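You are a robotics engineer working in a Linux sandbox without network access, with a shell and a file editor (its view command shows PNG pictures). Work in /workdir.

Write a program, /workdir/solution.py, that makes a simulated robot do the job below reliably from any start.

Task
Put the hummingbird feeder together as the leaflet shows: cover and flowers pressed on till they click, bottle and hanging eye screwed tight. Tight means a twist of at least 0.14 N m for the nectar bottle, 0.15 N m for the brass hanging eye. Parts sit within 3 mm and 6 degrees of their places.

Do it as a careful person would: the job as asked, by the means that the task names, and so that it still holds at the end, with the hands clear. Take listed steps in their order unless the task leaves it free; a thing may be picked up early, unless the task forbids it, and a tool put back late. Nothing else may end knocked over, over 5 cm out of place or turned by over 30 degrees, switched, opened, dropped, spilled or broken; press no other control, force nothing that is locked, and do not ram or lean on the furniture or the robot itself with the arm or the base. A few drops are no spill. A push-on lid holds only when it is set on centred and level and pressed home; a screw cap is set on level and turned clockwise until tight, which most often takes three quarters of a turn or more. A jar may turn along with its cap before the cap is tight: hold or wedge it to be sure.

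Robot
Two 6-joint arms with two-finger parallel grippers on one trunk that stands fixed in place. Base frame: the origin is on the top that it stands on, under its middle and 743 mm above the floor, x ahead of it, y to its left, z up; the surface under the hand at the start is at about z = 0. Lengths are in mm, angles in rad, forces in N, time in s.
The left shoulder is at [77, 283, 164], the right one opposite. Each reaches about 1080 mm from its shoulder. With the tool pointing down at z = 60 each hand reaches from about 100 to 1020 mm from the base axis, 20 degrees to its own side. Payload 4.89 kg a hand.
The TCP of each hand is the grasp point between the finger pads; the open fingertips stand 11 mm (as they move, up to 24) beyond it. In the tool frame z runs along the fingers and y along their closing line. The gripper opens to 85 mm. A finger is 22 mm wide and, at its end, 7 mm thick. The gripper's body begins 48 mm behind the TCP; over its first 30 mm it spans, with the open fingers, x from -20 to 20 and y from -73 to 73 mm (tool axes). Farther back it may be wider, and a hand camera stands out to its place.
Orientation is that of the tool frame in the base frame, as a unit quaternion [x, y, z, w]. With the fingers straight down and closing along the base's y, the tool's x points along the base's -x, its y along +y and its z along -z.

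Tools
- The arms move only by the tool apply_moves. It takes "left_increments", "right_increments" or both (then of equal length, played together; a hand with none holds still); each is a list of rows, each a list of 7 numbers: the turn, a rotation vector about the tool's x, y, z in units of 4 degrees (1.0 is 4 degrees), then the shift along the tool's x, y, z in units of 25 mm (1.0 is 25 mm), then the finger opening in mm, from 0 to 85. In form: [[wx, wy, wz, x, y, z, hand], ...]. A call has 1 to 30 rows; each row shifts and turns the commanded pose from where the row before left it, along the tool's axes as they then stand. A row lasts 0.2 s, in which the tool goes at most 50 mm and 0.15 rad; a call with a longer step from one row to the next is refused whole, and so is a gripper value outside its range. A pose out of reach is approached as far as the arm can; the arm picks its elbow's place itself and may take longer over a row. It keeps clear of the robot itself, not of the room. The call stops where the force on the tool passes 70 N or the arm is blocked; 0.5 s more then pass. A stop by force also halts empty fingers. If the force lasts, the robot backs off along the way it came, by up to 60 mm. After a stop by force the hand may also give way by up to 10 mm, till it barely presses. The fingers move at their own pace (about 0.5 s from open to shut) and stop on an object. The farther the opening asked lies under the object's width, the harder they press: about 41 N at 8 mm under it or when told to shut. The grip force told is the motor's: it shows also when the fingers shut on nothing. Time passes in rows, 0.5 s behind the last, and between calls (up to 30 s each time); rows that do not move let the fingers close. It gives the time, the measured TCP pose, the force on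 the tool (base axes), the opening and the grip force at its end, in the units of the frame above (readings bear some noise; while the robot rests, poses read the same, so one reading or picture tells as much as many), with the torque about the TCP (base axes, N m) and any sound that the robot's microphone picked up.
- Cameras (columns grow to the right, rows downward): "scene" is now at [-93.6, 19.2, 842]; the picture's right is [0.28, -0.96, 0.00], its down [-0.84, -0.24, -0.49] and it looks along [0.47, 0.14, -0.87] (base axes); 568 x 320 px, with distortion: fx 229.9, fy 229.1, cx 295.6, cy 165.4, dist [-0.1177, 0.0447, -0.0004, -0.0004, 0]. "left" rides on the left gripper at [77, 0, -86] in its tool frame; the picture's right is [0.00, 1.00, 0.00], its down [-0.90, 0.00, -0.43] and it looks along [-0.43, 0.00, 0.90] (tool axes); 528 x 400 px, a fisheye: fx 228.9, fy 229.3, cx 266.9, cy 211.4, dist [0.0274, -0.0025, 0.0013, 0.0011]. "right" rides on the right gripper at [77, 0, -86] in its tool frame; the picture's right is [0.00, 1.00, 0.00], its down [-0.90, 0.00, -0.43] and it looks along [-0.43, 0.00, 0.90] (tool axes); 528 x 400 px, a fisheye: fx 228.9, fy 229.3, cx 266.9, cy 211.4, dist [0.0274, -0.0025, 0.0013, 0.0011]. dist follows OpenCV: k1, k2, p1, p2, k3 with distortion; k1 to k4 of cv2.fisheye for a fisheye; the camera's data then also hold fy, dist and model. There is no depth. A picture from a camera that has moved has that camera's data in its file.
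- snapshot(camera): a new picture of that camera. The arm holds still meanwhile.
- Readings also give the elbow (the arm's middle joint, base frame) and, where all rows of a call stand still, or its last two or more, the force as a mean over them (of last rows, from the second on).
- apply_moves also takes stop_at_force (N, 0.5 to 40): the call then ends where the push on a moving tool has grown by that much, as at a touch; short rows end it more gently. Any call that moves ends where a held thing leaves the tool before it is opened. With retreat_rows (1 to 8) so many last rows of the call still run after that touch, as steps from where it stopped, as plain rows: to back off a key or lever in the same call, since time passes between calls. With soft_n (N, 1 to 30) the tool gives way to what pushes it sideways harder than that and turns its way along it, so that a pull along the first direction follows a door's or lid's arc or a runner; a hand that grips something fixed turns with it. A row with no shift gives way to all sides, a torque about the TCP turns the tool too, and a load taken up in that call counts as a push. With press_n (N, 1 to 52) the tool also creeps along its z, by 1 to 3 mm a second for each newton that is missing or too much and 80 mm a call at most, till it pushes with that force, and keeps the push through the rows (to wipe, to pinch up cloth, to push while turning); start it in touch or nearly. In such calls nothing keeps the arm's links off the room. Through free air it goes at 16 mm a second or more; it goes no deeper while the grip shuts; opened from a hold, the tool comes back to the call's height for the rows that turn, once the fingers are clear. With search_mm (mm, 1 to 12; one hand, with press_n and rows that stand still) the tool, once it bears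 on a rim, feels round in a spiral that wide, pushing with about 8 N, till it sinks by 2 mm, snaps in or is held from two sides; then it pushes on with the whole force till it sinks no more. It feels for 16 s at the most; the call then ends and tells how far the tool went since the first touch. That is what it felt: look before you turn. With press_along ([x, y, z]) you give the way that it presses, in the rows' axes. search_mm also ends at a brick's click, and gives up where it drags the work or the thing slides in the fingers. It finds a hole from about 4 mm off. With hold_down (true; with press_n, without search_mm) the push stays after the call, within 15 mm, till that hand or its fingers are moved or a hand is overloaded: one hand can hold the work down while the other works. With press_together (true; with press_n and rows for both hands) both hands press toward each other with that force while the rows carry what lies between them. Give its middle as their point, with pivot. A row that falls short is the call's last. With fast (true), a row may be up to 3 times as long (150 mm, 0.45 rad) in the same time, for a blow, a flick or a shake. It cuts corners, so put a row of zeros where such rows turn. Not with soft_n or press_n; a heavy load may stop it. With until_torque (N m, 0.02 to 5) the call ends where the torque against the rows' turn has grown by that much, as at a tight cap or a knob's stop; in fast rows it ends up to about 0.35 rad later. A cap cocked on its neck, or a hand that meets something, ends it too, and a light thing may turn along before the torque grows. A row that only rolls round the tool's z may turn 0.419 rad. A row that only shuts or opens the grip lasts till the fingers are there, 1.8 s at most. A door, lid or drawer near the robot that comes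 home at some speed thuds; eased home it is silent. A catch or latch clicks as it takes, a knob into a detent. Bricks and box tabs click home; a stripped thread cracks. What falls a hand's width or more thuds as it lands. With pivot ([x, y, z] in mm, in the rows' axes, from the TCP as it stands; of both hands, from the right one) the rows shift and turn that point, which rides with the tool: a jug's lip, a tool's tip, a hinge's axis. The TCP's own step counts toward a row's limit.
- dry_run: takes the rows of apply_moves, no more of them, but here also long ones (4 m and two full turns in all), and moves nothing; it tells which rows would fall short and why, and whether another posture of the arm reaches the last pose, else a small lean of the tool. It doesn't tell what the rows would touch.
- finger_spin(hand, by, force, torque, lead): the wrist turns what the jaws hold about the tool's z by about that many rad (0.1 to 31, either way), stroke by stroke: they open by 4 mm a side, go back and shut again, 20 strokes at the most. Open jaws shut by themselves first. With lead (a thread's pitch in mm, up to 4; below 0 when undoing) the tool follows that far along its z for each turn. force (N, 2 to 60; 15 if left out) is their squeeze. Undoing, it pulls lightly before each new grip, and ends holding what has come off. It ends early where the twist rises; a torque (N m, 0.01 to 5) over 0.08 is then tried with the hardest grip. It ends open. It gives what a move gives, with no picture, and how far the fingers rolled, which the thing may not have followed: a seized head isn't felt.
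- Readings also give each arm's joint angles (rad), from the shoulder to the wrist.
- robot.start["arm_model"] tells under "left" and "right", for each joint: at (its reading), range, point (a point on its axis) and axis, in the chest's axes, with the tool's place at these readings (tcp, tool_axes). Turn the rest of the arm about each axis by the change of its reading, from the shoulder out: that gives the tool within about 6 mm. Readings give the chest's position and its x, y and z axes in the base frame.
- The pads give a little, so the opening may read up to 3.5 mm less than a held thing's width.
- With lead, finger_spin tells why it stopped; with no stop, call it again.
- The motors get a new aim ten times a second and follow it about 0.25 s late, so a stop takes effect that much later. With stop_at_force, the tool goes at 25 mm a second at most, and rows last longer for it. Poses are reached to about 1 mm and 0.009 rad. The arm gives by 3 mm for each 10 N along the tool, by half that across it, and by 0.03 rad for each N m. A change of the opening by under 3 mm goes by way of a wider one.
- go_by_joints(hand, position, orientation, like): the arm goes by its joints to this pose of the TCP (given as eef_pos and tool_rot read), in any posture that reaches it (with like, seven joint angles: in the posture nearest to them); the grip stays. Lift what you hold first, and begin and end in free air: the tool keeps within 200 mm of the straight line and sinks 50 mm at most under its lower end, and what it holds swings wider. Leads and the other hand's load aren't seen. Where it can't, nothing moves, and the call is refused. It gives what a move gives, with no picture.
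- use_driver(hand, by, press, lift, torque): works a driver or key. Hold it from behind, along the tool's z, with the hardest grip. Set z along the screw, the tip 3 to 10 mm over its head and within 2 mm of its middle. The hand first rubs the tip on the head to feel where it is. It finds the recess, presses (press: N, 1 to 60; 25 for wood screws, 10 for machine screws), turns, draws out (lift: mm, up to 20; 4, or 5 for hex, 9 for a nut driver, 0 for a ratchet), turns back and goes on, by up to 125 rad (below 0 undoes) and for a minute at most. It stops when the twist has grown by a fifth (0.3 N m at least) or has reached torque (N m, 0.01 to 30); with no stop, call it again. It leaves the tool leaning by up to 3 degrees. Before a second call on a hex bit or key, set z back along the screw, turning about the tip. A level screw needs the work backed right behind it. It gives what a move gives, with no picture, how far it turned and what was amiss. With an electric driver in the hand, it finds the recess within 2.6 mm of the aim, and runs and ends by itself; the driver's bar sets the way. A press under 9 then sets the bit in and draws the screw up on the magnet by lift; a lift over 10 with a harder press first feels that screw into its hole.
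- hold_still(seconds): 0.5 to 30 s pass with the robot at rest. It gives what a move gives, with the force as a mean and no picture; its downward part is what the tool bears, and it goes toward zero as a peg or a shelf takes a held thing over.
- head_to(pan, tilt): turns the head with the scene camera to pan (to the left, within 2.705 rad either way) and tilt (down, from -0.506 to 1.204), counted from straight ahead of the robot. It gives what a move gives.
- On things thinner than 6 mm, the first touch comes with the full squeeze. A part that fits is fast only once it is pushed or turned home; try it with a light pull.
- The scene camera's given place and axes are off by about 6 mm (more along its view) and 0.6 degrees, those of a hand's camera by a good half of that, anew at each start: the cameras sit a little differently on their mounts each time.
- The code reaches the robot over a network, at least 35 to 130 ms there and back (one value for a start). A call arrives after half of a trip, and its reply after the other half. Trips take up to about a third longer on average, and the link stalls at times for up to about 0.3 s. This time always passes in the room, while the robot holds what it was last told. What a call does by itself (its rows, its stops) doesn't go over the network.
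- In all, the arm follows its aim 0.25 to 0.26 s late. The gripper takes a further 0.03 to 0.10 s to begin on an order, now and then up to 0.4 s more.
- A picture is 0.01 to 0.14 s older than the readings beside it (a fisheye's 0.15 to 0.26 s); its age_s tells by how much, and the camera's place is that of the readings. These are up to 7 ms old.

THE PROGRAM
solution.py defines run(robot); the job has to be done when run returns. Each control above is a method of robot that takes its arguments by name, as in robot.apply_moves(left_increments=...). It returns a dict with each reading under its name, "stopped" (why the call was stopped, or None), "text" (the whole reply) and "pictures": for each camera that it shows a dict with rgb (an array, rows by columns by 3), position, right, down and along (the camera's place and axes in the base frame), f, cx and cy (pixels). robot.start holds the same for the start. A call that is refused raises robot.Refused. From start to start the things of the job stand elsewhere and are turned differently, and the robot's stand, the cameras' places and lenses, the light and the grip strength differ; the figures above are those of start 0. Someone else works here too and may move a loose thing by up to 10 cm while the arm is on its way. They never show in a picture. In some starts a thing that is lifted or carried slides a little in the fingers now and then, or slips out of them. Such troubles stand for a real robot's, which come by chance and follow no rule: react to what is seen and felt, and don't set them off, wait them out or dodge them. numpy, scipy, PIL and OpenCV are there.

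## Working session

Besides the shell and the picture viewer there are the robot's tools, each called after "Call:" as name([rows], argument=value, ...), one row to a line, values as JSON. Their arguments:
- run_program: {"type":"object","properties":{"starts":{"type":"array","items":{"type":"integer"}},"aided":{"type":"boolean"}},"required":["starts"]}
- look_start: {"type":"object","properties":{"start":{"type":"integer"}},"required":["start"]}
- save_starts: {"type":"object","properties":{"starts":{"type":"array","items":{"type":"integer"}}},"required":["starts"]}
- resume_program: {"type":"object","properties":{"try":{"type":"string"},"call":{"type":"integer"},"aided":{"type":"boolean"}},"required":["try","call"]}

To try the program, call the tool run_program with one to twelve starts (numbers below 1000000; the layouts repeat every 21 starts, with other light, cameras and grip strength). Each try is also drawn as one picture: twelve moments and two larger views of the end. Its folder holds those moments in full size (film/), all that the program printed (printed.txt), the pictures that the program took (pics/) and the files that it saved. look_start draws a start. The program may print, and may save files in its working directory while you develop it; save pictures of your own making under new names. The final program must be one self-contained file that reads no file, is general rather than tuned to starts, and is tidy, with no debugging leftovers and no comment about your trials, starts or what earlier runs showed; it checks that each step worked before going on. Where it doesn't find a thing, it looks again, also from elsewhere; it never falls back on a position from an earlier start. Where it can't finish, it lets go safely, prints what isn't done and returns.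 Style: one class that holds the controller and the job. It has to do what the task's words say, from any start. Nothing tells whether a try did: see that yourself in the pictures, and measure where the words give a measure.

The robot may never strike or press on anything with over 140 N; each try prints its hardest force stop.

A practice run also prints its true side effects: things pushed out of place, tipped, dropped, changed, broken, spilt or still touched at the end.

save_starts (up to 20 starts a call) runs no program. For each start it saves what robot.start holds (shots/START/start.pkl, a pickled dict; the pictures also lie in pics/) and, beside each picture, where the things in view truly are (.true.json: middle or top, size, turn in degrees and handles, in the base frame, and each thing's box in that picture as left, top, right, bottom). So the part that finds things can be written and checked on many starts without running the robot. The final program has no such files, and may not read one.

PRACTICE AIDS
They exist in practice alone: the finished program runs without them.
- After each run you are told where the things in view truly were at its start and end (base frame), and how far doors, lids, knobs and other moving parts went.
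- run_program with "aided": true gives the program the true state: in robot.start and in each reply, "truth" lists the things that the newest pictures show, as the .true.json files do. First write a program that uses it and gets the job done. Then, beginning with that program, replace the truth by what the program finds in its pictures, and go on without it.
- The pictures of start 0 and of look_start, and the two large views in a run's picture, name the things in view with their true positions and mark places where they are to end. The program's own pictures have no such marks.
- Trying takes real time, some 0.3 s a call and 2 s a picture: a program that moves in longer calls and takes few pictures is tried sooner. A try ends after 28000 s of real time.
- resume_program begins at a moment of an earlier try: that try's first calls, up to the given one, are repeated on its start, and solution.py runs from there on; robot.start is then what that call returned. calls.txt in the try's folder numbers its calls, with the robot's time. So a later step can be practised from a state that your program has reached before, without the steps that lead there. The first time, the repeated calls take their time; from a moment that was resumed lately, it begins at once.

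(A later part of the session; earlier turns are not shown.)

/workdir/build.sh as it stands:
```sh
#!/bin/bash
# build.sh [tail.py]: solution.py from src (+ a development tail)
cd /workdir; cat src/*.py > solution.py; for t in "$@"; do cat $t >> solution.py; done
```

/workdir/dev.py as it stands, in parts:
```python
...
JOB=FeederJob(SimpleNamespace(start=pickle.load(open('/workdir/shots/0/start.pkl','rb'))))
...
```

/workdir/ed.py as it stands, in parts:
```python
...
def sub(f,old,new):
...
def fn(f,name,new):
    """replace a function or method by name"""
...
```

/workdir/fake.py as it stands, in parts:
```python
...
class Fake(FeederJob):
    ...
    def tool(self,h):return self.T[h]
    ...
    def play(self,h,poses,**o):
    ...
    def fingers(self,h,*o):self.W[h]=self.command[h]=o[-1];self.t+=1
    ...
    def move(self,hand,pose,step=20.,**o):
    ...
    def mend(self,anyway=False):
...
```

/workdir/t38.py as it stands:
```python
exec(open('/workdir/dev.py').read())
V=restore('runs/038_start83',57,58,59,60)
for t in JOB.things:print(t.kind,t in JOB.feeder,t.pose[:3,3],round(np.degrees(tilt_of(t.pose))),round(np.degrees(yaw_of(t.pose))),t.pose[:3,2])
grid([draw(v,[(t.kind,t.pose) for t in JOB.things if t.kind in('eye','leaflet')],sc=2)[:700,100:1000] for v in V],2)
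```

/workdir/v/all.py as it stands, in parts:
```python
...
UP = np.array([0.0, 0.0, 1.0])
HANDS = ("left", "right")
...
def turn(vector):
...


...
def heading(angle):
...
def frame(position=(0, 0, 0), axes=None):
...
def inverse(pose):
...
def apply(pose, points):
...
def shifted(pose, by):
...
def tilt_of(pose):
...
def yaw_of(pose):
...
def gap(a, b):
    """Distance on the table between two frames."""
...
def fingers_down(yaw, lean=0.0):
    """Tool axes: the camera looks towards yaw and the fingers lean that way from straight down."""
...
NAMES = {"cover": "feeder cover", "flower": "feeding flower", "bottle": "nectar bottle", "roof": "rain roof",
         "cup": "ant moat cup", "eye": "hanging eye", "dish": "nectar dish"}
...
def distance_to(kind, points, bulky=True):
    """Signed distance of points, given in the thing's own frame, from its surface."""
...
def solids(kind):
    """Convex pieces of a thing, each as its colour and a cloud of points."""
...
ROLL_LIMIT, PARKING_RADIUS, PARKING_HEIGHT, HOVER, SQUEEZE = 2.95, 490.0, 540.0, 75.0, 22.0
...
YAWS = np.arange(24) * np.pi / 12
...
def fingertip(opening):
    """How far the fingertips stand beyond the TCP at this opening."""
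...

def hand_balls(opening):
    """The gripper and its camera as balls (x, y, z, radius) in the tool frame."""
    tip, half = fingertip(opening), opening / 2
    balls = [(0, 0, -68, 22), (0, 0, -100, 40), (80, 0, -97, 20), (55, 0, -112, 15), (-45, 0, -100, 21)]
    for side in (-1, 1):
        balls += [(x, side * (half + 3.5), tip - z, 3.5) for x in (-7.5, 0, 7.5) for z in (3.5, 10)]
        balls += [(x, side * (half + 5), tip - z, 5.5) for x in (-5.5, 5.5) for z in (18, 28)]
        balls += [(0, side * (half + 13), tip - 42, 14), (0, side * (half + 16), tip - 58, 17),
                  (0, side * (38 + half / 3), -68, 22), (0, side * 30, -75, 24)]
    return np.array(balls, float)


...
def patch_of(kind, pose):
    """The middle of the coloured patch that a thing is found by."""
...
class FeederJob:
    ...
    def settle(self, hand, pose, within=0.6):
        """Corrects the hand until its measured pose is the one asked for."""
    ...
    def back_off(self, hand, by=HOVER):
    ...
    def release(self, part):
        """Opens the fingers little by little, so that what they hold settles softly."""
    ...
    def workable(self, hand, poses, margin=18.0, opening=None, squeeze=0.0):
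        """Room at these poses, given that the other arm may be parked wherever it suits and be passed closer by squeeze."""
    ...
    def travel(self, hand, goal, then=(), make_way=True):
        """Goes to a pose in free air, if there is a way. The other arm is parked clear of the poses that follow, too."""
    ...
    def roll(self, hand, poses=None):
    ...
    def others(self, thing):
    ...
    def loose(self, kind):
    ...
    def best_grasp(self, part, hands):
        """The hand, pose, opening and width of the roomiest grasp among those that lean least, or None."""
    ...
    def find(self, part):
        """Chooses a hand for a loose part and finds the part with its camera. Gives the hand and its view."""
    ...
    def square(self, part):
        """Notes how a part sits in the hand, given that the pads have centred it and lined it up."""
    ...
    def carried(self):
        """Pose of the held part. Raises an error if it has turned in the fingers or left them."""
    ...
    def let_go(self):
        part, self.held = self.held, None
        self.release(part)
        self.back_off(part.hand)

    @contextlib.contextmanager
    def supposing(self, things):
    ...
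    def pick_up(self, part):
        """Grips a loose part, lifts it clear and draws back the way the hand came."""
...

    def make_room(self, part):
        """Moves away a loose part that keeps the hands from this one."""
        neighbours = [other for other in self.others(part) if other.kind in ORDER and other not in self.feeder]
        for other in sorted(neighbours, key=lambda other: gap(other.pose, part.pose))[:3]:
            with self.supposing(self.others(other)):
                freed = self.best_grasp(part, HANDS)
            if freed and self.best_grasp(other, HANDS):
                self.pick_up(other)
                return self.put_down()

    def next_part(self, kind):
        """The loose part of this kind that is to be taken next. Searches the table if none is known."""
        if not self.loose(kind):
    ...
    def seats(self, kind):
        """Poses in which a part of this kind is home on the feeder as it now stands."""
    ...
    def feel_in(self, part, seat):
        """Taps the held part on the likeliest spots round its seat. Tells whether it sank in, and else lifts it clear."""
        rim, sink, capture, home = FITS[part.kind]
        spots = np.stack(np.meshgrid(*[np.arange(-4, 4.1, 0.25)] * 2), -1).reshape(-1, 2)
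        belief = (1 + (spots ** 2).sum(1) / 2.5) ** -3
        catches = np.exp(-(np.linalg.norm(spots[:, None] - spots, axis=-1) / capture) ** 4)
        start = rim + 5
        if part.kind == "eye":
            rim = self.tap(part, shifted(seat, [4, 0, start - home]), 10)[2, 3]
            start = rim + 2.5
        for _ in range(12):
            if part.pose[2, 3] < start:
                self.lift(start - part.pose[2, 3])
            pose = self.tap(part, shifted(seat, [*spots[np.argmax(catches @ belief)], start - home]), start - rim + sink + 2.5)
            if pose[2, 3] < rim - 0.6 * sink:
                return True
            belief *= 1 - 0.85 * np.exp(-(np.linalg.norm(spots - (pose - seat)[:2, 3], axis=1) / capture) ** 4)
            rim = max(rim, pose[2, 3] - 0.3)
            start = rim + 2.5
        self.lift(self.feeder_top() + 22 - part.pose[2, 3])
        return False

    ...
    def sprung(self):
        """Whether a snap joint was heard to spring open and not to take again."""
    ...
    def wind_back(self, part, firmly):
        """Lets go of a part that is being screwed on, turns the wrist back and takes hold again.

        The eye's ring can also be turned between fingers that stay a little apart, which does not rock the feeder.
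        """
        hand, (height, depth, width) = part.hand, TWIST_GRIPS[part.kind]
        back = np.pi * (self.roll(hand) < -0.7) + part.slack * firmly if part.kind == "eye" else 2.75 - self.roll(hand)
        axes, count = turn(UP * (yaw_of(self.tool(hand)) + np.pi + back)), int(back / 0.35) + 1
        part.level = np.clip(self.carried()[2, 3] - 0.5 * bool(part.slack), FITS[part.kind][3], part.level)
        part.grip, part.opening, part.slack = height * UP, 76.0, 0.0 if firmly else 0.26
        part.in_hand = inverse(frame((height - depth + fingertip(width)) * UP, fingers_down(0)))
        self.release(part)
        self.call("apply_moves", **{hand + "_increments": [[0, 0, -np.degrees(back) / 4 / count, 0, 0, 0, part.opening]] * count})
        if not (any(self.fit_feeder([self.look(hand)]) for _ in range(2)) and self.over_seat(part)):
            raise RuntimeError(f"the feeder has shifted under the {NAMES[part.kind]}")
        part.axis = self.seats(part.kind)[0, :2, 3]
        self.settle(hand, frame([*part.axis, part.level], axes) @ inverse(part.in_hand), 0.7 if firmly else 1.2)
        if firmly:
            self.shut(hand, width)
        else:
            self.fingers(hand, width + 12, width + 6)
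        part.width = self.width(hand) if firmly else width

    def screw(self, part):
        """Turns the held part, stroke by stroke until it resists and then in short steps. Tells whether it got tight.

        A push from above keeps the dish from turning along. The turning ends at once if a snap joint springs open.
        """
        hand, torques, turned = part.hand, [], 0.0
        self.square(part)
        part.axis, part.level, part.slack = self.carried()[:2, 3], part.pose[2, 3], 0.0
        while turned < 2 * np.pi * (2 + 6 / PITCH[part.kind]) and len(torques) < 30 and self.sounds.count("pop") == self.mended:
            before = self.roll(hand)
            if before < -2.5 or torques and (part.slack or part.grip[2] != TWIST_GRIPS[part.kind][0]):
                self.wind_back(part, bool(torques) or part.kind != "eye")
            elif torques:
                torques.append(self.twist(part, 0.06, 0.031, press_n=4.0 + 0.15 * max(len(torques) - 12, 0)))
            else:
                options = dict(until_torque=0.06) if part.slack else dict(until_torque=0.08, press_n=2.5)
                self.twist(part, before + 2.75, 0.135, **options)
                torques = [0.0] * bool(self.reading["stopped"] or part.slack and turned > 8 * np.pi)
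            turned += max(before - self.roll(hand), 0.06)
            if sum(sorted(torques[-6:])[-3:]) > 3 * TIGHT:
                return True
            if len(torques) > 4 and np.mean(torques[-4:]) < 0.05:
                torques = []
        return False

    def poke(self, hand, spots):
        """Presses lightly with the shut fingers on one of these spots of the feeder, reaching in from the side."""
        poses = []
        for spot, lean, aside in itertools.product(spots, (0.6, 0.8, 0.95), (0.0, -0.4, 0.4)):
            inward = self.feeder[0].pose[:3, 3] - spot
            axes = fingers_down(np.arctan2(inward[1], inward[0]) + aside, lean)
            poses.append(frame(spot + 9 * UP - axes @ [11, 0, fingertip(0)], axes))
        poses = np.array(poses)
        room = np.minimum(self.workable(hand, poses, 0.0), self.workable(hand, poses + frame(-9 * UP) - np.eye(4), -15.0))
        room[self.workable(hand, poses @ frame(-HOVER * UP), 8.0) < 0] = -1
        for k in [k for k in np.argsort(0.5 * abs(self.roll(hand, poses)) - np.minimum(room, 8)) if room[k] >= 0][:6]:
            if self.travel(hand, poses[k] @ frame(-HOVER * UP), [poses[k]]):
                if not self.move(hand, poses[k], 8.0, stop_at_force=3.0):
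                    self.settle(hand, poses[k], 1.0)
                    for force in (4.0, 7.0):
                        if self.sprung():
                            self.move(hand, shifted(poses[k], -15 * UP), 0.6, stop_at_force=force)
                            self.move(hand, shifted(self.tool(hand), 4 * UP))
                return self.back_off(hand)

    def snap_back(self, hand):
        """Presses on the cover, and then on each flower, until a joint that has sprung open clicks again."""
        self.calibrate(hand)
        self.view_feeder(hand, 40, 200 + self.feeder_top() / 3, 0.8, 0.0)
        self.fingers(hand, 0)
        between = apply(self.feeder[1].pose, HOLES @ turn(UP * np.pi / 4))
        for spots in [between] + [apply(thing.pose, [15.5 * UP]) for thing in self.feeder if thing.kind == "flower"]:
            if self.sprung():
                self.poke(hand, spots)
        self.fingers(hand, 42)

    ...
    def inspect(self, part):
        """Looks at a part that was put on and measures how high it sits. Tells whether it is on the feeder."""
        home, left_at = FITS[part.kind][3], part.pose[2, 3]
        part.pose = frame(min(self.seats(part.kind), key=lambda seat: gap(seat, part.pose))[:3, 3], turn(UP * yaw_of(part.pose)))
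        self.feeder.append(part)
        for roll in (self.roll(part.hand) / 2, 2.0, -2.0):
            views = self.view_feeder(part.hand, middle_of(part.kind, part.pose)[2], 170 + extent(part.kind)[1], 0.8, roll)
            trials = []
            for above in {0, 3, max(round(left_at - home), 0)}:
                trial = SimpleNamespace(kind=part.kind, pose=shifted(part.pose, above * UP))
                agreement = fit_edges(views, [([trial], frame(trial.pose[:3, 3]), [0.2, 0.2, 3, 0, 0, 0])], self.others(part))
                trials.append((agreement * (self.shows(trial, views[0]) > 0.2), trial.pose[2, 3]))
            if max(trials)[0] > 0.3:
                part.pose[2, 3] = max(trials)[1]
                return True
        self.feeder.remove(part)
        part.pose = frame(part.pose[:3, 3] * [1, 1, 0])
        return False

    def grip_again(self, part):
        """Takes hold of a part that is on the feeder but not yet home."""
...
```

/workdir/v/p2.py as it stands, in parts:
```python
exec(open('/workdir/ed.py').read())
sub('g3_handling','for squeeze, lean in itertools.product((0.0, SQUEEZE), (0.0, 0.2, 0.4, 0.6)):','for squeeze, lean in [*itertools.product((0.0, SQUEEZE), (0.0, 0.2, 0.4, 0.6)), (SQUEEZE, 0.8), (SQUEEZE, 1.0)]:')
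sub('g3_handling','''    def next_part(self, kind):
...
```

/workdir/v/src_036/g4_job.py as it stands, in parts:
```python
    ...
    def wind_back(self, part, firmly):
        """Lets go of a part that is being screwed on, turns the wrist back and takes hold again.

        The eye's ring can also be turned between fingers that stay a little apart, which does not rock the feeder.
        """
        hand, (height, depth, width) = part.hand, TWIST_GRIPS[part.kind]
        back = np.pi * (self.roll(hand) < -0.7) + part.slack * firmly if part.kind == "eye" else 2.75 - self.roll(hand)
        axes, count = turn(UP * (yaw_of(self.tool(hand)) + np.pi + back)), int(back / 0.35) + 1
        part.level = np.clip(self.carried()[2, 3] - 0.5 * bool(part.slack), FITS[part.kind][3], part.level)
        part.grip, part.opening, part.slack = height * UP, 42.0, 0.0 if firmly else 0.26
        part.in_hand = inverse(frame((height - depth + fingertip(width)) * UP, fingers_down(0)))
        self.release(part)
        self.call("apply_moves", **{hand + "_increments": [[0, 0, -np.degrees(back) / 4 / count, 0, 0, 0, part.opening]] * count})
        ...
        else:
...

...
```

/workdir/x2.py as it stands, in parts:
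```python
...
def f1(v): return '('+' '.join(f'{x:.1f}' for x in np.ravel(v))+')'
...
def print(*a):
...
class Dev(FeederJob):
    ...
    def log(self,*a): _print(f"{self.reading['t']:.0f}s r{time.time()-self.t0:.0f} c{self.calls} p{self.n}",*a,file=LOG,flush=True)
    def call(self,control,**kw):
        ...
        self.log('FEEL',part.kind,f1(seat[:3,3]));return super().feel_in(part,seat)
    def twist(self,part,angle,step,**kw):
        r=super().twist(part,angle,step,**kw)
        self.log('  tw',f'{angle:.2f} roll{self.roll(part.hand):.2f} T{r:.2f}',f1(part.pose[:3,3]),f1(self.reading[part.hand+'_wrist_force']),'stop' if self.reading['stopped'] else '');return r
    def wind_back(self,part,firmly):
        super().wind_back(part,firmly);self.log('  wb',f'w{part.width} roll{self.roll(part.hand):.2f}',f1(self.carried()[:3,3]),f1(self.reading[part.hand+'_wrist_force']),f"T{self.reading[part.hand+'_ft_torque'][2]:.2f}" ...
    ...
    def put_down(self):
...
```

Call:
run_program(starts=[0,21,63], aided=true)

```text
start 0: the program ran to its end; ended at 325 s after 301 calls; force stops 0; side effects: none; picture: runs/039_start0/film.png
truly, at the start (base frame, mm): nectar dish middle [300.0, 100.0, 15.0], turned -178.0 degrees; copper rain roof middle [276.0, 480.0, 18.0], turned -10.0 degrees; ant moat cup middle [151.0, 200.0, 14.0], turned -59.0 degrees; feeder cover middle [296.0, 287.0, 14.0], turned -81.0 degrees; feeding flower middle [166.0, 84.0, 10.0], turned 171.0 degrees; feeding flower middle [379.0, -200.0, 10.0], turned -152.0 degrees; feeding flower middle [211.0, -217.0, 10.0], turned 135.0 degrees; feeding flower middle [172.0, 0.0, 10.0], turned 2.0 degrees; nectar bottle middle [524.0, -2.0, 96.0], turned 149.0 degrees; brass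 hanging eye middle [452.0, 306.0, 23.0], turned 78.0 degrees; leaflet middle [613.0, 370.0, 133.0], turned -98.0 degrees; drying block middle [305.0, -115.0, 10.0], turned -90.0 degrees
truly, at the end (base frame, mm): nectar dish middle [300.0, 100.0, 15.0], turned -178.0 degrees; copper rain roof middle [276.0, 480.0, 18.0], turned -10.0 degrees; ant moat cup middle [151.0, 200.0, 14.0], turned -59.0 degrees; feeder cover middle [296.0, 287.0, 14.0], turned -81.0 degrees; feeding flower middle [166.0, 84.0, 10.0], turned 171.0 degrees; feeding flower middle [379.0, -200.0, 10.0], turned -152.0 degrees; feeding flower middle [211.0, -217.0, 10.0], turned 135.0 degrees; feeding flower middle [172.0, 0.0, 10.0], turned 2.0 degrees; nectar bottle middle [524.0, -2.0, 96.0], turned 149.0 degrees; brass hanging eye middle [452.0, 306.0, 23.0], turned 78.0 degrees; leaflet middle [613.0, 370.0, 133.0], turned -98.0 degrees; drying block middle [305.0, -115.0, 10.0], turned -90.0 degrees
air g0 mean [-0.    0.42 -0.26 -2.3   4.39] sd [0.42 0.35 0.5  2.05 0.51] step [0.5  0.47 0.52 2.25 0.58] max 1.5 F [ 0.2  -0.15 -0.18] [0.49 0.47 0.57]
air g1 mean [ 0.02 -0.02  1.13 -2.06  4.18] sd [0.67 0.63 0.54 0.93 0.55] step [1.21 0.89 0.7  0.88 0.81] max 1.6 F [ 0.12  0.04 -0.04] [0.44 0.42 0.39]
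air g0.5 mean [ 0.01  0.06 -0.26  1.47  4.75] sd [0.54 0.62 0.32 3.68 1.25] step [0.74 0.92 0.42 2.28 1.46] max 1.3 F [-0.24 -0.14 -0.01] [0.47 0.49 0.57]
air g0 mean [0.04 0.56 0.46 3.01 4.98] sd [0.59 0.36 0.58 1.02 1.18] step [0.58 0.49 0.63 1.2  1.45] max 1.2 F [ 0.    0.04 -0.1 ] [0.46 0.61 0.45]
air g1 mean [-0.02  0.01 -0.35  1.44  5.3 ] sd [0.79 0.46 0.42 0.97 1.17] step [1.31 0.72 0.61 0.41 1.19] max 1.8 F [-0.06  0.14  0.08] [0.64 0.36 0.39]
air g0.5 mean [-0.04 -0.04  0.01 -1.53  5.46] sd [0.59 0.65 0.34 1.34 0.88] step [0.76 0.93 0.41 1.03 0.87] max 1.4 F [-0.14 -0.03 -0.14] [0.55 0.48 0.58]
table g0 {'press_n': 4.0} mean [ 0.35  0.39 -0.15  0.21 -1.59] sd [0.17 0.14 0.09 0.83 1.89] step [0.21 0.16 0.04 0.82 1.71] max 0.7 F [-0.54  0.29  4.49] [0.85 0.84 1.21]
table g1 {'press_n': 4.0} mean [ 0.   -0.03  0.11  0.   -3.33] sd [0.19 0.17 0.05 1.1  2.39] step [0.27 0.22 0.03 1.38 2.16] max 0.4 F [-0.1   0.45  3.95] [0.8  0.67 0.51]
table g0 {} mean [ 0.19 -0.29 -0.19 -0.3  -4.69] sd [0.27 0.46 0.03 1.69 2.69] step [0.29 0.27 0.03 2.05 2.7 ] max 0.9 F [-0.15 -0.32  5.13] [1.05 1.31 1.4 ]
table g0 {'press_n': 4.0, 'soft_n': 1.0} mean [ 0.26 -0.25  0.   -0.32 -2.46] sd [0.25 0.1  0.   0.9  2.35] step [0.14 0.06 0.   0.85 0.91] max 0.6 F [-0.06  0.01  4.15] [0.79 0.41 0.46]
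table g0 {'press_n': 4.0} mean [-0.03 -0.3   0.17 -0.01 -0.08] sd [0.13 0.14 0.07 0.03 0.4 ] step [0.1  0.14 0.04 0.05 0.59] max 0.6 F [ 0.19 -0.05  4.05] [0.43 0.55 0.48]
table g0 {} mean [-0.48  0.15 -0.1   0.26 -2.44] sd [0.5  0.37 0.22 1.17 2.54] step [0.47 0.36 0.32 1.17 2.96] max 1.8 F [-0.11  0.22  3.24] [0.9  0.67 1.1 ]

start 21: the program ran to its end; ended at 330 s after 301 calls; force stops 0; side effects: none; picture: runs/039_start21/film.png
truly, at the start (base frame, mm): nectar dish middle [300.0, 100.0, 15.0], turned -178.0 degrees; copper rain roof middle [276.0, 480.0, 18.0], turned -10.0 degrees; ant moat cup middle [151.0, 200.0, 14.0], turned -59.0 degrees; feeder cover middle [296.0, 288.0, 14.0], turned -81.0 degrees; feeding flower middle [166.0, 84.0, 10.0], turned 171.0 degrees; feeding flower middle [379.0, -200.0, 10.0], turned -152.0 degrees; feeding flower middle [211.0, -217.0, 10.0], turned 135.0 degrees; feeding flower middle [172.0, 0.0, 10.0], turned 2.0 degrees; nectar bottle middle [524.0, -1.0, 96.0], turned 149.0 degrees; brass hanging eye middle [452.0, 306.0, 23.0], turned 78.0 degrees; leaflet middle [613.0, 370.0, 133.0], turned -98.0 degrees; drying block middle [305.0, -115.0, 10.0], turned -90.0 degrees
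truly, at the end (base frame, mm): nectar dish middle [300.0, 100.0, 15.0], turned -178.0 degrees; copper rain roof middle [276.0, 480.0, 18.0], turned -10.0 degrees; ant moat cup middle [151.0, 200.0, 14.0], turned -59.0 degrees; feeder cover middle [296.0, 288.0, 14.0], turned -81.0 degrees; feeding flower middle [166.0, 84.0, 10.0], turned 171.0 degrees; feeding flower middle [379.0, -200.0, 10.0], turned -152.0 degrees; feeding flower middle [211.0, -217.0, 10.0], turned 135.0 degrees; feeding flower middle [172.0, 0.0, 10.0], turned 2.0 degrees; nectar bottle middle [524.0, -1.0, 96.0], turned 149.0 degrees; brass hanging eye middle [452.0, 306.0, 23.0], turned 78.0 degrees; leaflet middle [613.0, 370.0, 133.0], turned -98.0 degrees; drying block middle [305.0, -115.0, 10.0], turned -90.0 degrees
air g0 mean [-0.38  0.53  0.39 -1.16  0.18] sd [0.47 0.36 0.45 0.98 0.4 ] step [0.51 0.39 0.58 0.72 0.57] max 1.6 F [ 0.08  0.04 -0.17] [0.41 0.49 0.45]
air g1 mean [ 0.04  0.02  0.24 -1.4   0.02] sd [0.73 0.74 0.49 2.88 1.56] step [1.3  1.33 0.5  1.99 0.85] max 1.7 F [ 0.13 -0.06 -0.04] [0.41 0.47 0.47]
air g0.5 mean [-0.03  0.05  0.1   1.58  0.86] sd [0.66 0.52 0.44 0.92 0.96] step [0.92 0.66 0.61 0.71 0.94] max 1.4 F [ 0.04  0.09 -0.17] [0.51 0.44 0.61]
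air g0 mean [-0.21 -0.71 -0.22 -0.18 -0.07] sd [0.61 0.56 0.41 0.55 0.4 ] step [0.68 0.67 0.44 0.59 0.58] max 1.5 F [-0.15  0.16 -0.07] [0.45 0.53 0.52]
air g1 mean [ 0.03 -0.07  0.33 -1.1   1.6 ] sd [0.57 0.76 0.44 0.99 0.87] step [0.94 1.2  0.47 0.72 0.93] max 1.6 F [-0.31  0.02 -0.08] [0.49 0.36 0.61]
air g0.5 mean [ 0.02  0.11 -0.04 -1.81  2.34] sd [0.51 0.61 0.49 0.11 0.52] step [0.65 0.73 0.56 0.07 0.4 ] max 1.6 F [-0.05 -0.16 -0.02] [0.41 0.43 0.63]
table g0 {'press_n': 4.0} mean [0.45 0.   0.02 0.73 4.02] sd [0.17 0.2  0.06 0.84 1.77] step [0.22 0.17 0.07 1.01 2.1 ] max 0.8 F [-0.32 -0.22  4.44] [0.6  0.65 1.31]
table g1 {'press_n': 4.0} mean [-0.    0.02  0.    0.14  3.91] sd [0.22 0.28 0.   0.93 2.35] step [0.26 0.38 0.   1.31 2.3 ] max 0.5 F [-0.25 -0.06  3.92] [0.58 0.83 1.02]
table g0 {} mean [ 0.2  -0.29  0.    0.55  3.11] sd [0.31 0.38 0.08 1.21 1.76] step [0.29 0.24 0.05 1.47 2.15] max 1.1 F [ 0.02 -0.4   4.63] [0.71 0.89 1.15]
table g0 {'press_n': 4.0, 'soft_n': 1.0} mean [ 0.18 -0.06  0.    0.56  5.54] sd [0.15 0.16 0.   0.98 2.35] step [0.14 0.16 0.   0.99 2.37] max 0.5 F [-0.09  0.16  3.95] [0.53 0.58 0.56]
table g0 {'press_n': 4.0} mean [ 0.34 -0.03  0.08  0.53  4.45] sd [0.12 0.1  0.04 1.04 2.3 ] step [0.13 0.12 0.02 1.23 2.36] max 0.6 F [-0.13 -0.07  3.99] [0.53 0.55 0.49]
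table g0 {} mean [ 0.02  0.51 -0.22  0.66  4.51] sd [0.46 0.48 0.1  1.17 2.05] step [0.36 0.38 0.12 1.49 2.35] max 1.3 F [-0.05 -0.02  4.78] [0.73 1.02 1.44]

start 63: the program ran to its end; ended at 310 s after 298 calls; force stops 0; side effects: none; picture: runs/039_start63/film.png
truly, at the start (base frame, mm): nectar dish middle [300.0, 100.0, 15.0], turned -178.0 degrees; copper rain roof middle [276.0, 480.0, 18.0], turned -10.0 degrees; ant moat cup middle [151.0, 200.0, 14.0], turned -59.0 degrees; feeder cover middle [296.0, 288.0, 14.0], turned -81.0 degrees; feeding flower middle [166.0, 84.0, 10.0], turned 171.0 degrees; feeding flower middle [379.0, -200.0, 10.0], turned -152.0 degrees; feeding flower middle [211.0, -217.0, 10.0], turned 135.0 degrees; feeding flower middle [172.0, 0.0, 10.0], turned 2.0 degrees; nectar bottle middle [524.0, -1.0, 96.0], turned 149.0 degrees; brass hanging eye middle [452.0, 306.0, 23.0], turned 78.0 degrees; leaflet middle [613.0, 370.0, 133.0], turned -98.0 degrees; drying block middle [305.0, -115.0, 10.0], turned -90.0 degrees
truly, at the end (base frame, mm): nectar dish middle [300.0, 100.0, 15.0], turned -178.0 degrees; copper rain roof middle [276.0, 480.0, 18.0], turned -10.0 degrees; ant moat cup middle [151.0, 200.0, 14.0], turned -59.0 degrees; feeder cover middle [296.0, 288.0, 14.0], turned -81.0 degrees; feeding flower middle [166.0, 84.0, 10.0], turned 171.0 degrees; feeding flower middle [379.0, -200.0, 10.0], turned -152.0 degrees; feeding flower middle [211.0, -217.0, 10.0], turned 135.0 degrees; feeding flower middle [172.0, 0.0, 10.0], turned 2.0 degrees; nectar bottle middle [524.0, -1.0, 96.0], turned 149.0 degrees; brass hanging eye middle [452.0, 306.0, 23.0], turned 78.0 degrees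; leaflet middle [613.0, 370.0, 133.0], turned -98.0 degrees; drying block middle [305.0, -115.0, 10.0], turned -90.0 degrees
air g0 mean [-0.05 -0.09 -0.02 -2.08  4.95] sd [0.16 0.07 0.33 1.11 0.88] step [0.11 0.04 0.28 0.96 0.96] max 0.3 F [-0.09 -0.11 -0.33] [0.51 0.46 0.6 ]
air g1 mean [-0.03  0.02 -0.25 -2.67  5.58] sd [0.44 0.53 0.32 1.87 0.93] step [0.68 0.9  0.35 2.28 1.22] max 1.1 F [ 0.01 -0.05 -0.18] [0.55 0.47 0.67]
air g0.5 mean [ 0.06 -0.05 -0.37 -1.33  5.82] sd [0.41 0.55 0.42 1.75 0.58] step [0.58 0.65 0.43 1.13 0.51] max 1.2 F [-0.09  0.05  0.01] [0.44 0.51 0.43]
air g0 mean [ 0.13  0.32  0.23 -1.47  5.95] sd [0.38 0.26 0.38 1.2  0.6 ] step [0.5  0.18 0.52 0.77 0.87] max 0.9 F [ 0.05 -0.01  0.18] [0.45 0.49 0.51]
air g1 mean [-0.04 -0.02  0.63 -3.15  5.21] sd [0.42 0.28 0.4  1.04 0.92] step [0.72 0.41 0.52 1.28 1.14] max 1.1 F [ 0.05 -0.    0.05] [0.48 0.53 0.57]
air g0.5 mean [ 0.12  0.02 -0.38 -3.23  5.27] sd [0.43 0.29 0.28 1.38 0.9 ] step [0.58 0.38 0.38 1.28 0.81] max 1.0 F [-0.1  -0.27 -0.04] [0.58 0.56 0.43]
table g0 {'press_n': 4.0} mean [ 0.4  -0.12  0.07  1.52  0.72] sd [0.19 0.32 0.05 1.96 2.61] step [0.24 0.28 0.02 2.76 2.72] max 0.8 F [-0.3  -0.39  4.07] [0.56 1.   1.02]
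table g1 {'press_n': 4.0} mean [ 0.01  0.02  0.    2.56 -0.56] sd [0.31 0.35 0.07 2.53 2.63] step [0.47 0.51 0.07 3.48 3.04] max 0.9 F [-0.06  0.03  4.01] [0.83 1.1  0.74]
table g0 {} mean [-0.   -0.44 -0.05  2.52 -1.22] sd [0.22 0.35 0.08 2.42 2.37] step [0.26 0.38 0.07 3.08 2.73] max 1.1 F [0.05 0.12 3.98] [0.89 1.18 0.72]
table g0 {'press_n': 4.0, 'soft_n': 1.0} mean [-0.31 -0.93 -0.03  1.63  0.01] sd [0.21 0.3  0.09 2.23 2.65] step [0.17 0.34 0.05 2.98 2.82] max 1.4 F [-0.4   0.05  3.97] [0.58 0.77 0.64]
table g0 {'press_n': 4.0} mean [ 0.1  -0.45 -0.15  1.83 -0.66] sd [0.3  0.38 0.08 2.37 2.76] step [0.17 0.28 0.03 2.74 3.29] max 1.1 F [-0.18 -0.03  3.87] [0.71 0.96 0.66]
table g0 {} mean [ 0.27 -0.33 -0.04  1.41 -0.76] sd [0.23 0.5  0.1  2.19 3.53] step [0.27 0.43 0.1  3.34 3.56] max 1.4 F [-0.21 -0.05  5.12] [0.79 1.27 1.46]
```

```bash
cd /workdir && cat > v/p3.py <<'EOF'
exec(open('/workdir/ed.py').read())
fn('g4_job','twist','''
    def twist(self, part, angle, **options):
        """Turns the held part clockwise about the thread's axis, as far as one call can."""
        pose = self.carried()
        angles = yaw_of(pose) - np.linspace(0, angle, int(angle / 0.135) + 2)[1:31]
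        poses = [frame([*part.axis, pose[2, 3]], turn(UP * each)) @ inverse(part.in_hand) for each in angles]
        self.play(part.hand, poses, **options)
        self.carried()

    def tighten(self, part, push):
        """Turns the held part a little by the wrist alone, pushing down and yielding sideways. Gives the torque against that."""
        self.call("apply_moves", **{part.hand + "_increments": [[0, 0, 0.43, 0, 0, 0, 0]] * 2}, press_n=push, soft_n=1.0)
        self.carried()
        return self.reading[part.hand + "_ft_torque"][2]
''')
sub('g4_job','torques.append(self.twist(part, 0.06, 0.031, press_n=4.0 + 0.15 * max(len(torques) - 12, 0)))','torques.append(self.tighten(part, 4.0 + 0.15 * max(len(torques) - 12, 0)))')
sub('g4_job','self.twist(part, before + 2.75, 0.135, **options)','self.twist(part, before + 2.75, **options)')
sub('g4_job','height * UP, 76.0, 0.0 if firmly','height * UP, 42.0, 0.0 if firmly')
sub('g4_job','''        self.release(part)
        self.call("apply_moves", **{hand + "_increments": [[0, 0, -np.degrees(back) / 4 / count, 0, 0, 0, part.opening]] * count})
''','''        self.release(part)
        self.fingers(hand, 76)
        self.call("apply_moves", **{hand + "_increments": [[0, 0, -np.degrees(back) / 4 / count, 0, 0, 0, 76]] * count})
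''')
# axis from what was seen and felt
sub('g4_job','''            if pose[2, 3] < rim - 0.6 * sink:
                return True
            belief *= 1 - 0.85 * np.exp(-(np.linalg.norm(spots - (pose - seat)[:2, 3], axis=1) / capture) ** 4)
''','''            apart = np.linalg.norm(spots - (pose - seat)[:2, 3], axis=1) / capture
            if pose[2, 3] < rim - 0.6 * sink:
                part.axis = seat[:2, 3] + np.average(spots, 0, belief / (1 + (apart / 1.4) ** 6))
                return True
            belief *= 1 - 0.85 * np.exp(-apart ** 4)
''')
sub('g4_job','''        part.axis, part.level, part.slack = self.carried()[:2, 3], part.pose[2, 3], 0.0
''','''        part.level, part.slack = self.carried()[2, 3], 0.0
''')
sub('g4_job','''        self.feeder.remove(part)

    def mount''','''        self.feeder.remove(part)
        part.axis = part.pose[:2, 3]

    def mount''')
# drag
sub('g3_handling','''        """Moves away a loose part that keeps the hands from this one."""''','''        """Moves away a loose part that keeps the hands from this one, or else drags this one into the open."""''')
sub('g3_handling','''                self.pick_up(other)
                return self.put_down()
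''','''                self.pick_up(other)
                return self.put_down()
        if part.kind != "bottle" or tilt_of(part.pose) > 0.3:
            self.drag(part)
''')
sub('g3_handling','''    def make_room(self, part):
''','''    def reach_over(self, hand, poses):
        """Brings the shut fingers to the handiest of these poses, each 9 mm over a spot to press on. Gives that pose or None."""
        self.fingers(hand, 0)
        room = np.minimum(self.workable(hand, poses, 0.0), self.workable(hand, poses + frame(-9 * UP) - np.eye(4), -15.0))
        room[self.workable(hand, poses @ frame(-HOVER * UP), 8.0) < 0] = -1
        for k in [k for k in np.argsort(0.5 * abs(self.roll(hand, poses)) - np.minimum(room, 8)) if room[k] >= 0][:6]:
            if self.travel(hand, poses[k] @ frame(-HOVER * UP), [poses[k]]):
                if self.move(hand, poses[k], 8.0, stop_at_force=3.0):
                    return self.back_off(hand)
                self.settle(hand, poses[k], 1.0)
                return poses[k]
        return None

    def drag(self, part):
        """Presses a fingertip on a loose part and pulls it the way that is most open."""
        hand, _ = self.find(part)
        spot = patch_of(part.kind, part.pose)
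        spot[2] = max(apply(part.pose, cloud)[:, 2].max() for _, cloud in solids(part.kind))
        pose = self.reach_over(hand, np.array([fingertip_over(spot, yaw, lean) for yaw in YAWS for lean in (-0.4, 0, 0.4)]))
        if pose is None:
            raise RuntimeError(f"no way to the {NAMES[part.kind]}")
        pulls = 50 * heading(YAWS)
        ends = np.array([shifted(pose, pull) for pull in pulls])
        points = np.vstack([apply(part.pose, cloud[::4]) for _, cloud in solids(part.kind)]) + pulls[:, None]
        space = np.min([distance_to(thing.kind, apply(inverse(thing.pose), points)).min(1) for thing in self.others(part)], 0)
        pull = pulls[np.argmax(np.minimum(space, 2 * self.workable(hand, ends, -30.0) - 30))]
        if self.move(hand, shifted(pose, -14 * UP), 0.8, stop_at_force=3.0):
            self.move(hand, shifted(self.tool(hand), pull), 3.0, stop_at_force=10.0)
            part.pose = shifted(part.pose, pull)
        self.back_off(hand)
        self.fingers(hand, 42)

    def make_room(self, part):
''')
fn('g4_job','poke','''
    def poke(self, hand, spots):
        """Presses lightly with the shut fingers on one of these spots of the feeder, reaching in from the side."""
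        bearings = np.arctan2(*(self.feeder[0].pose[:3, 3] - spots).T[1::-1])
        pose = self.reach_over(hand, np.array([fingertip_over(spot, bearing + aside, lean) for spot, bearing in zip(spots, bearings)
                                               for lean in (0.6, 0.8, 0.95) for aside in (0.0, -0.4, 0.4)]))
        if pose is not None:
            for force in (4.0, 7.0):
                if self.sprung():
                    self.move(hand, shifted(pose, -15 * UP), 0.6, stop_at_force=force)
                    self.move(hand, shifted(self.tool(hand), 4 * UP))
            self.back_off(hand)
''')
sub('g4_job','''        self.fingers(hand, 0)
        between''','''        between''')
sub('d_arm','''def hand_balls(opening):''','''def fingertip_over(spot, yaw, lean):
    """Tool pose with the lowest edge of the shut fingertips 9 mm over a spot."""
    axes = fingers_down(yaw, lean)
    return frame(spot + 9 * UP - axes @ [11 * np.sign(lean), 0, fingertip(0)], axes)


def hand_balls(opening):''')
EOF
python3 v/p3.py
python3 - <<'EOF'
s=open('/workdir/x2.py').read()
a=s.index("    def twist(");b=s.index("    def wind_back")
s=s[:a]+'''    def twist(self,part,angle,**kw):
        super().twist(part,angle,**kw);r=self.reading[part.hand+'_ft_torque'][2]
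        self.log('  tw',f'{angle:.2f} roll{self.roll(part.hand):.2f} T{r:.2f}',f1(part.pose[:3,3]),f1(self.reading[part.hand+'_wrist_force']),'stop' if self.reading['stopped'] else '')
    def tighten(self,part,push):
        r=super().tighten(part,push)
        self.log('  tw',f'0.06 roll{self.roll(part.hand):.2f} T{r:.2f}',f1(part.pose[:3,3]),f1(self.reading[part.hand+'_wrist_force']));return r
    def drag(self,part):
        b=part.pose;super().drag(part);self.log('NOTE drag',part.kind,f1(b[:3,3]),f1(part.pose[:3,3]))
'''+s[b:]
open('/workdir/x2.py','w').write(s)
EOF
cat > x10.py <<'EOF'
CAP=1900;MAXTROUBLE=12
class Dev(Dev):
    def assemble(self):
        super().assemble();part=self.feeder[-1];h=part.hand
        for cyc in range(9):
            var=(cyc+self.calls)%3 if cyc==0 else (var+1)%3
            self.mend();self.grips=0
            if self.sprung():break
            self.grip_again(part);self.square(part);part.level,part.slack=self.carried()[2,3],0.
            n=lambda:self.sounds.count('pop');p0=n();F=[];T=[]
            for k in range(12):
                if n()>p0:break
                sg=1 if k%4 in(0,3) else -1
                if var==0:
                    pose=self.carried();self.play(h,[frame([*part.axis,pose[2,3]],turn(UP*(yaw_of(pose)-sg*a)))@inverse(part.in_hand) for a in(.03,.06)],press_n=4.)
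                else:self.call('apply_moves',**{h+'_increments':[[0,0,.43*sg,0,0,0,0]]*2},press_n=4.,**({'soft_n':1.} if var==2 else {}))
                F.append(self.reading[h+'_wrist_force']);T.append(sg*self.reading[h+'_ft_torque'][2])
            p1=n();self.let_go();self.feeder.append(part);F=np.array(F)
            self.log('NOTE CYC',var,'steps',len(F),'pop',p1-p0,'rel',n()-p1,'Flat',f1(np.sqrt((F[:,:2]**2).sum(1).mean())),'Fz',f1([F[:,2].mean(),F[:,2].std()]),f'T{np.mean(T):.2f}')
            part.pose=frame(min(self.seats('eye'),key=lambda q:gap(q,part.pose))[:3,3],turn(UP*yaw_of(part.pose)))
        self.mend()
EOF
export OMP_NUM_THREADS=1; (echo 43 56 | xargs -n1 | POP=2 xargs -P 2 -n 1 timeout 400 python3 fake.py); cat >> t38.py <<'EOF'
JOB.command=dict(left=85,right=85);e=JOB.loose('eye')[0];JOB.find=lambda p:('right',[]);JOB.fingers=lambda h,o:JOB.reading.update({h+'_opening':o})
JOB.follow=lambda h,w:None;JOB.settle=lambda *a:None
def mv(h,p,*a,**k):print('move',p[:3,3],round(np.degrees(np.pi-tilt_of(p))),k);return a==(0.8,)
JOB.move=mv;b=e.pose
JOB.make_room(e);print(e.pose[:3,3]-b[:3,3],JOB.best_grasp(e,HANDS) is not None)
EOF
python3 t38.py | tail -6; ./build.sh x2.py x10.py; rm -f log.txt
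```

```text
43 t682 cpu17 coR ~fl(514,213) flR ~fl(417,212) flR flR44 >(403,139) flR ~fl(146,-125) flR ~bo(525,-69) boR roL cuR11 eyL Pr4:54
56 t654 cpu17 coR ~fl(315,437) flR flR11 flR ~fl(266,359) flR cuR23 >(363,-70) eyR34 >(196,-92) ~bo(513,115) boR ~ro(-90,-176) roR cuR eyR Pr4:54
eye False [500.04 311.33  13.58] 105 55 [ 0.79 -0.56 -0.26]
move [507.92 305.74  57.43] 0 {'stop_at_force': 3.0}
move [507.92 305.74  43.43] 0 {'stop_at_force': 3.0}
move [ 461.2 -180.1  541.9] 0 {'stop_at_force': 10.0}
move [ 504.34 -204.96  616.9 ] 0 {}
[-43.3  25.    0. ] True
```

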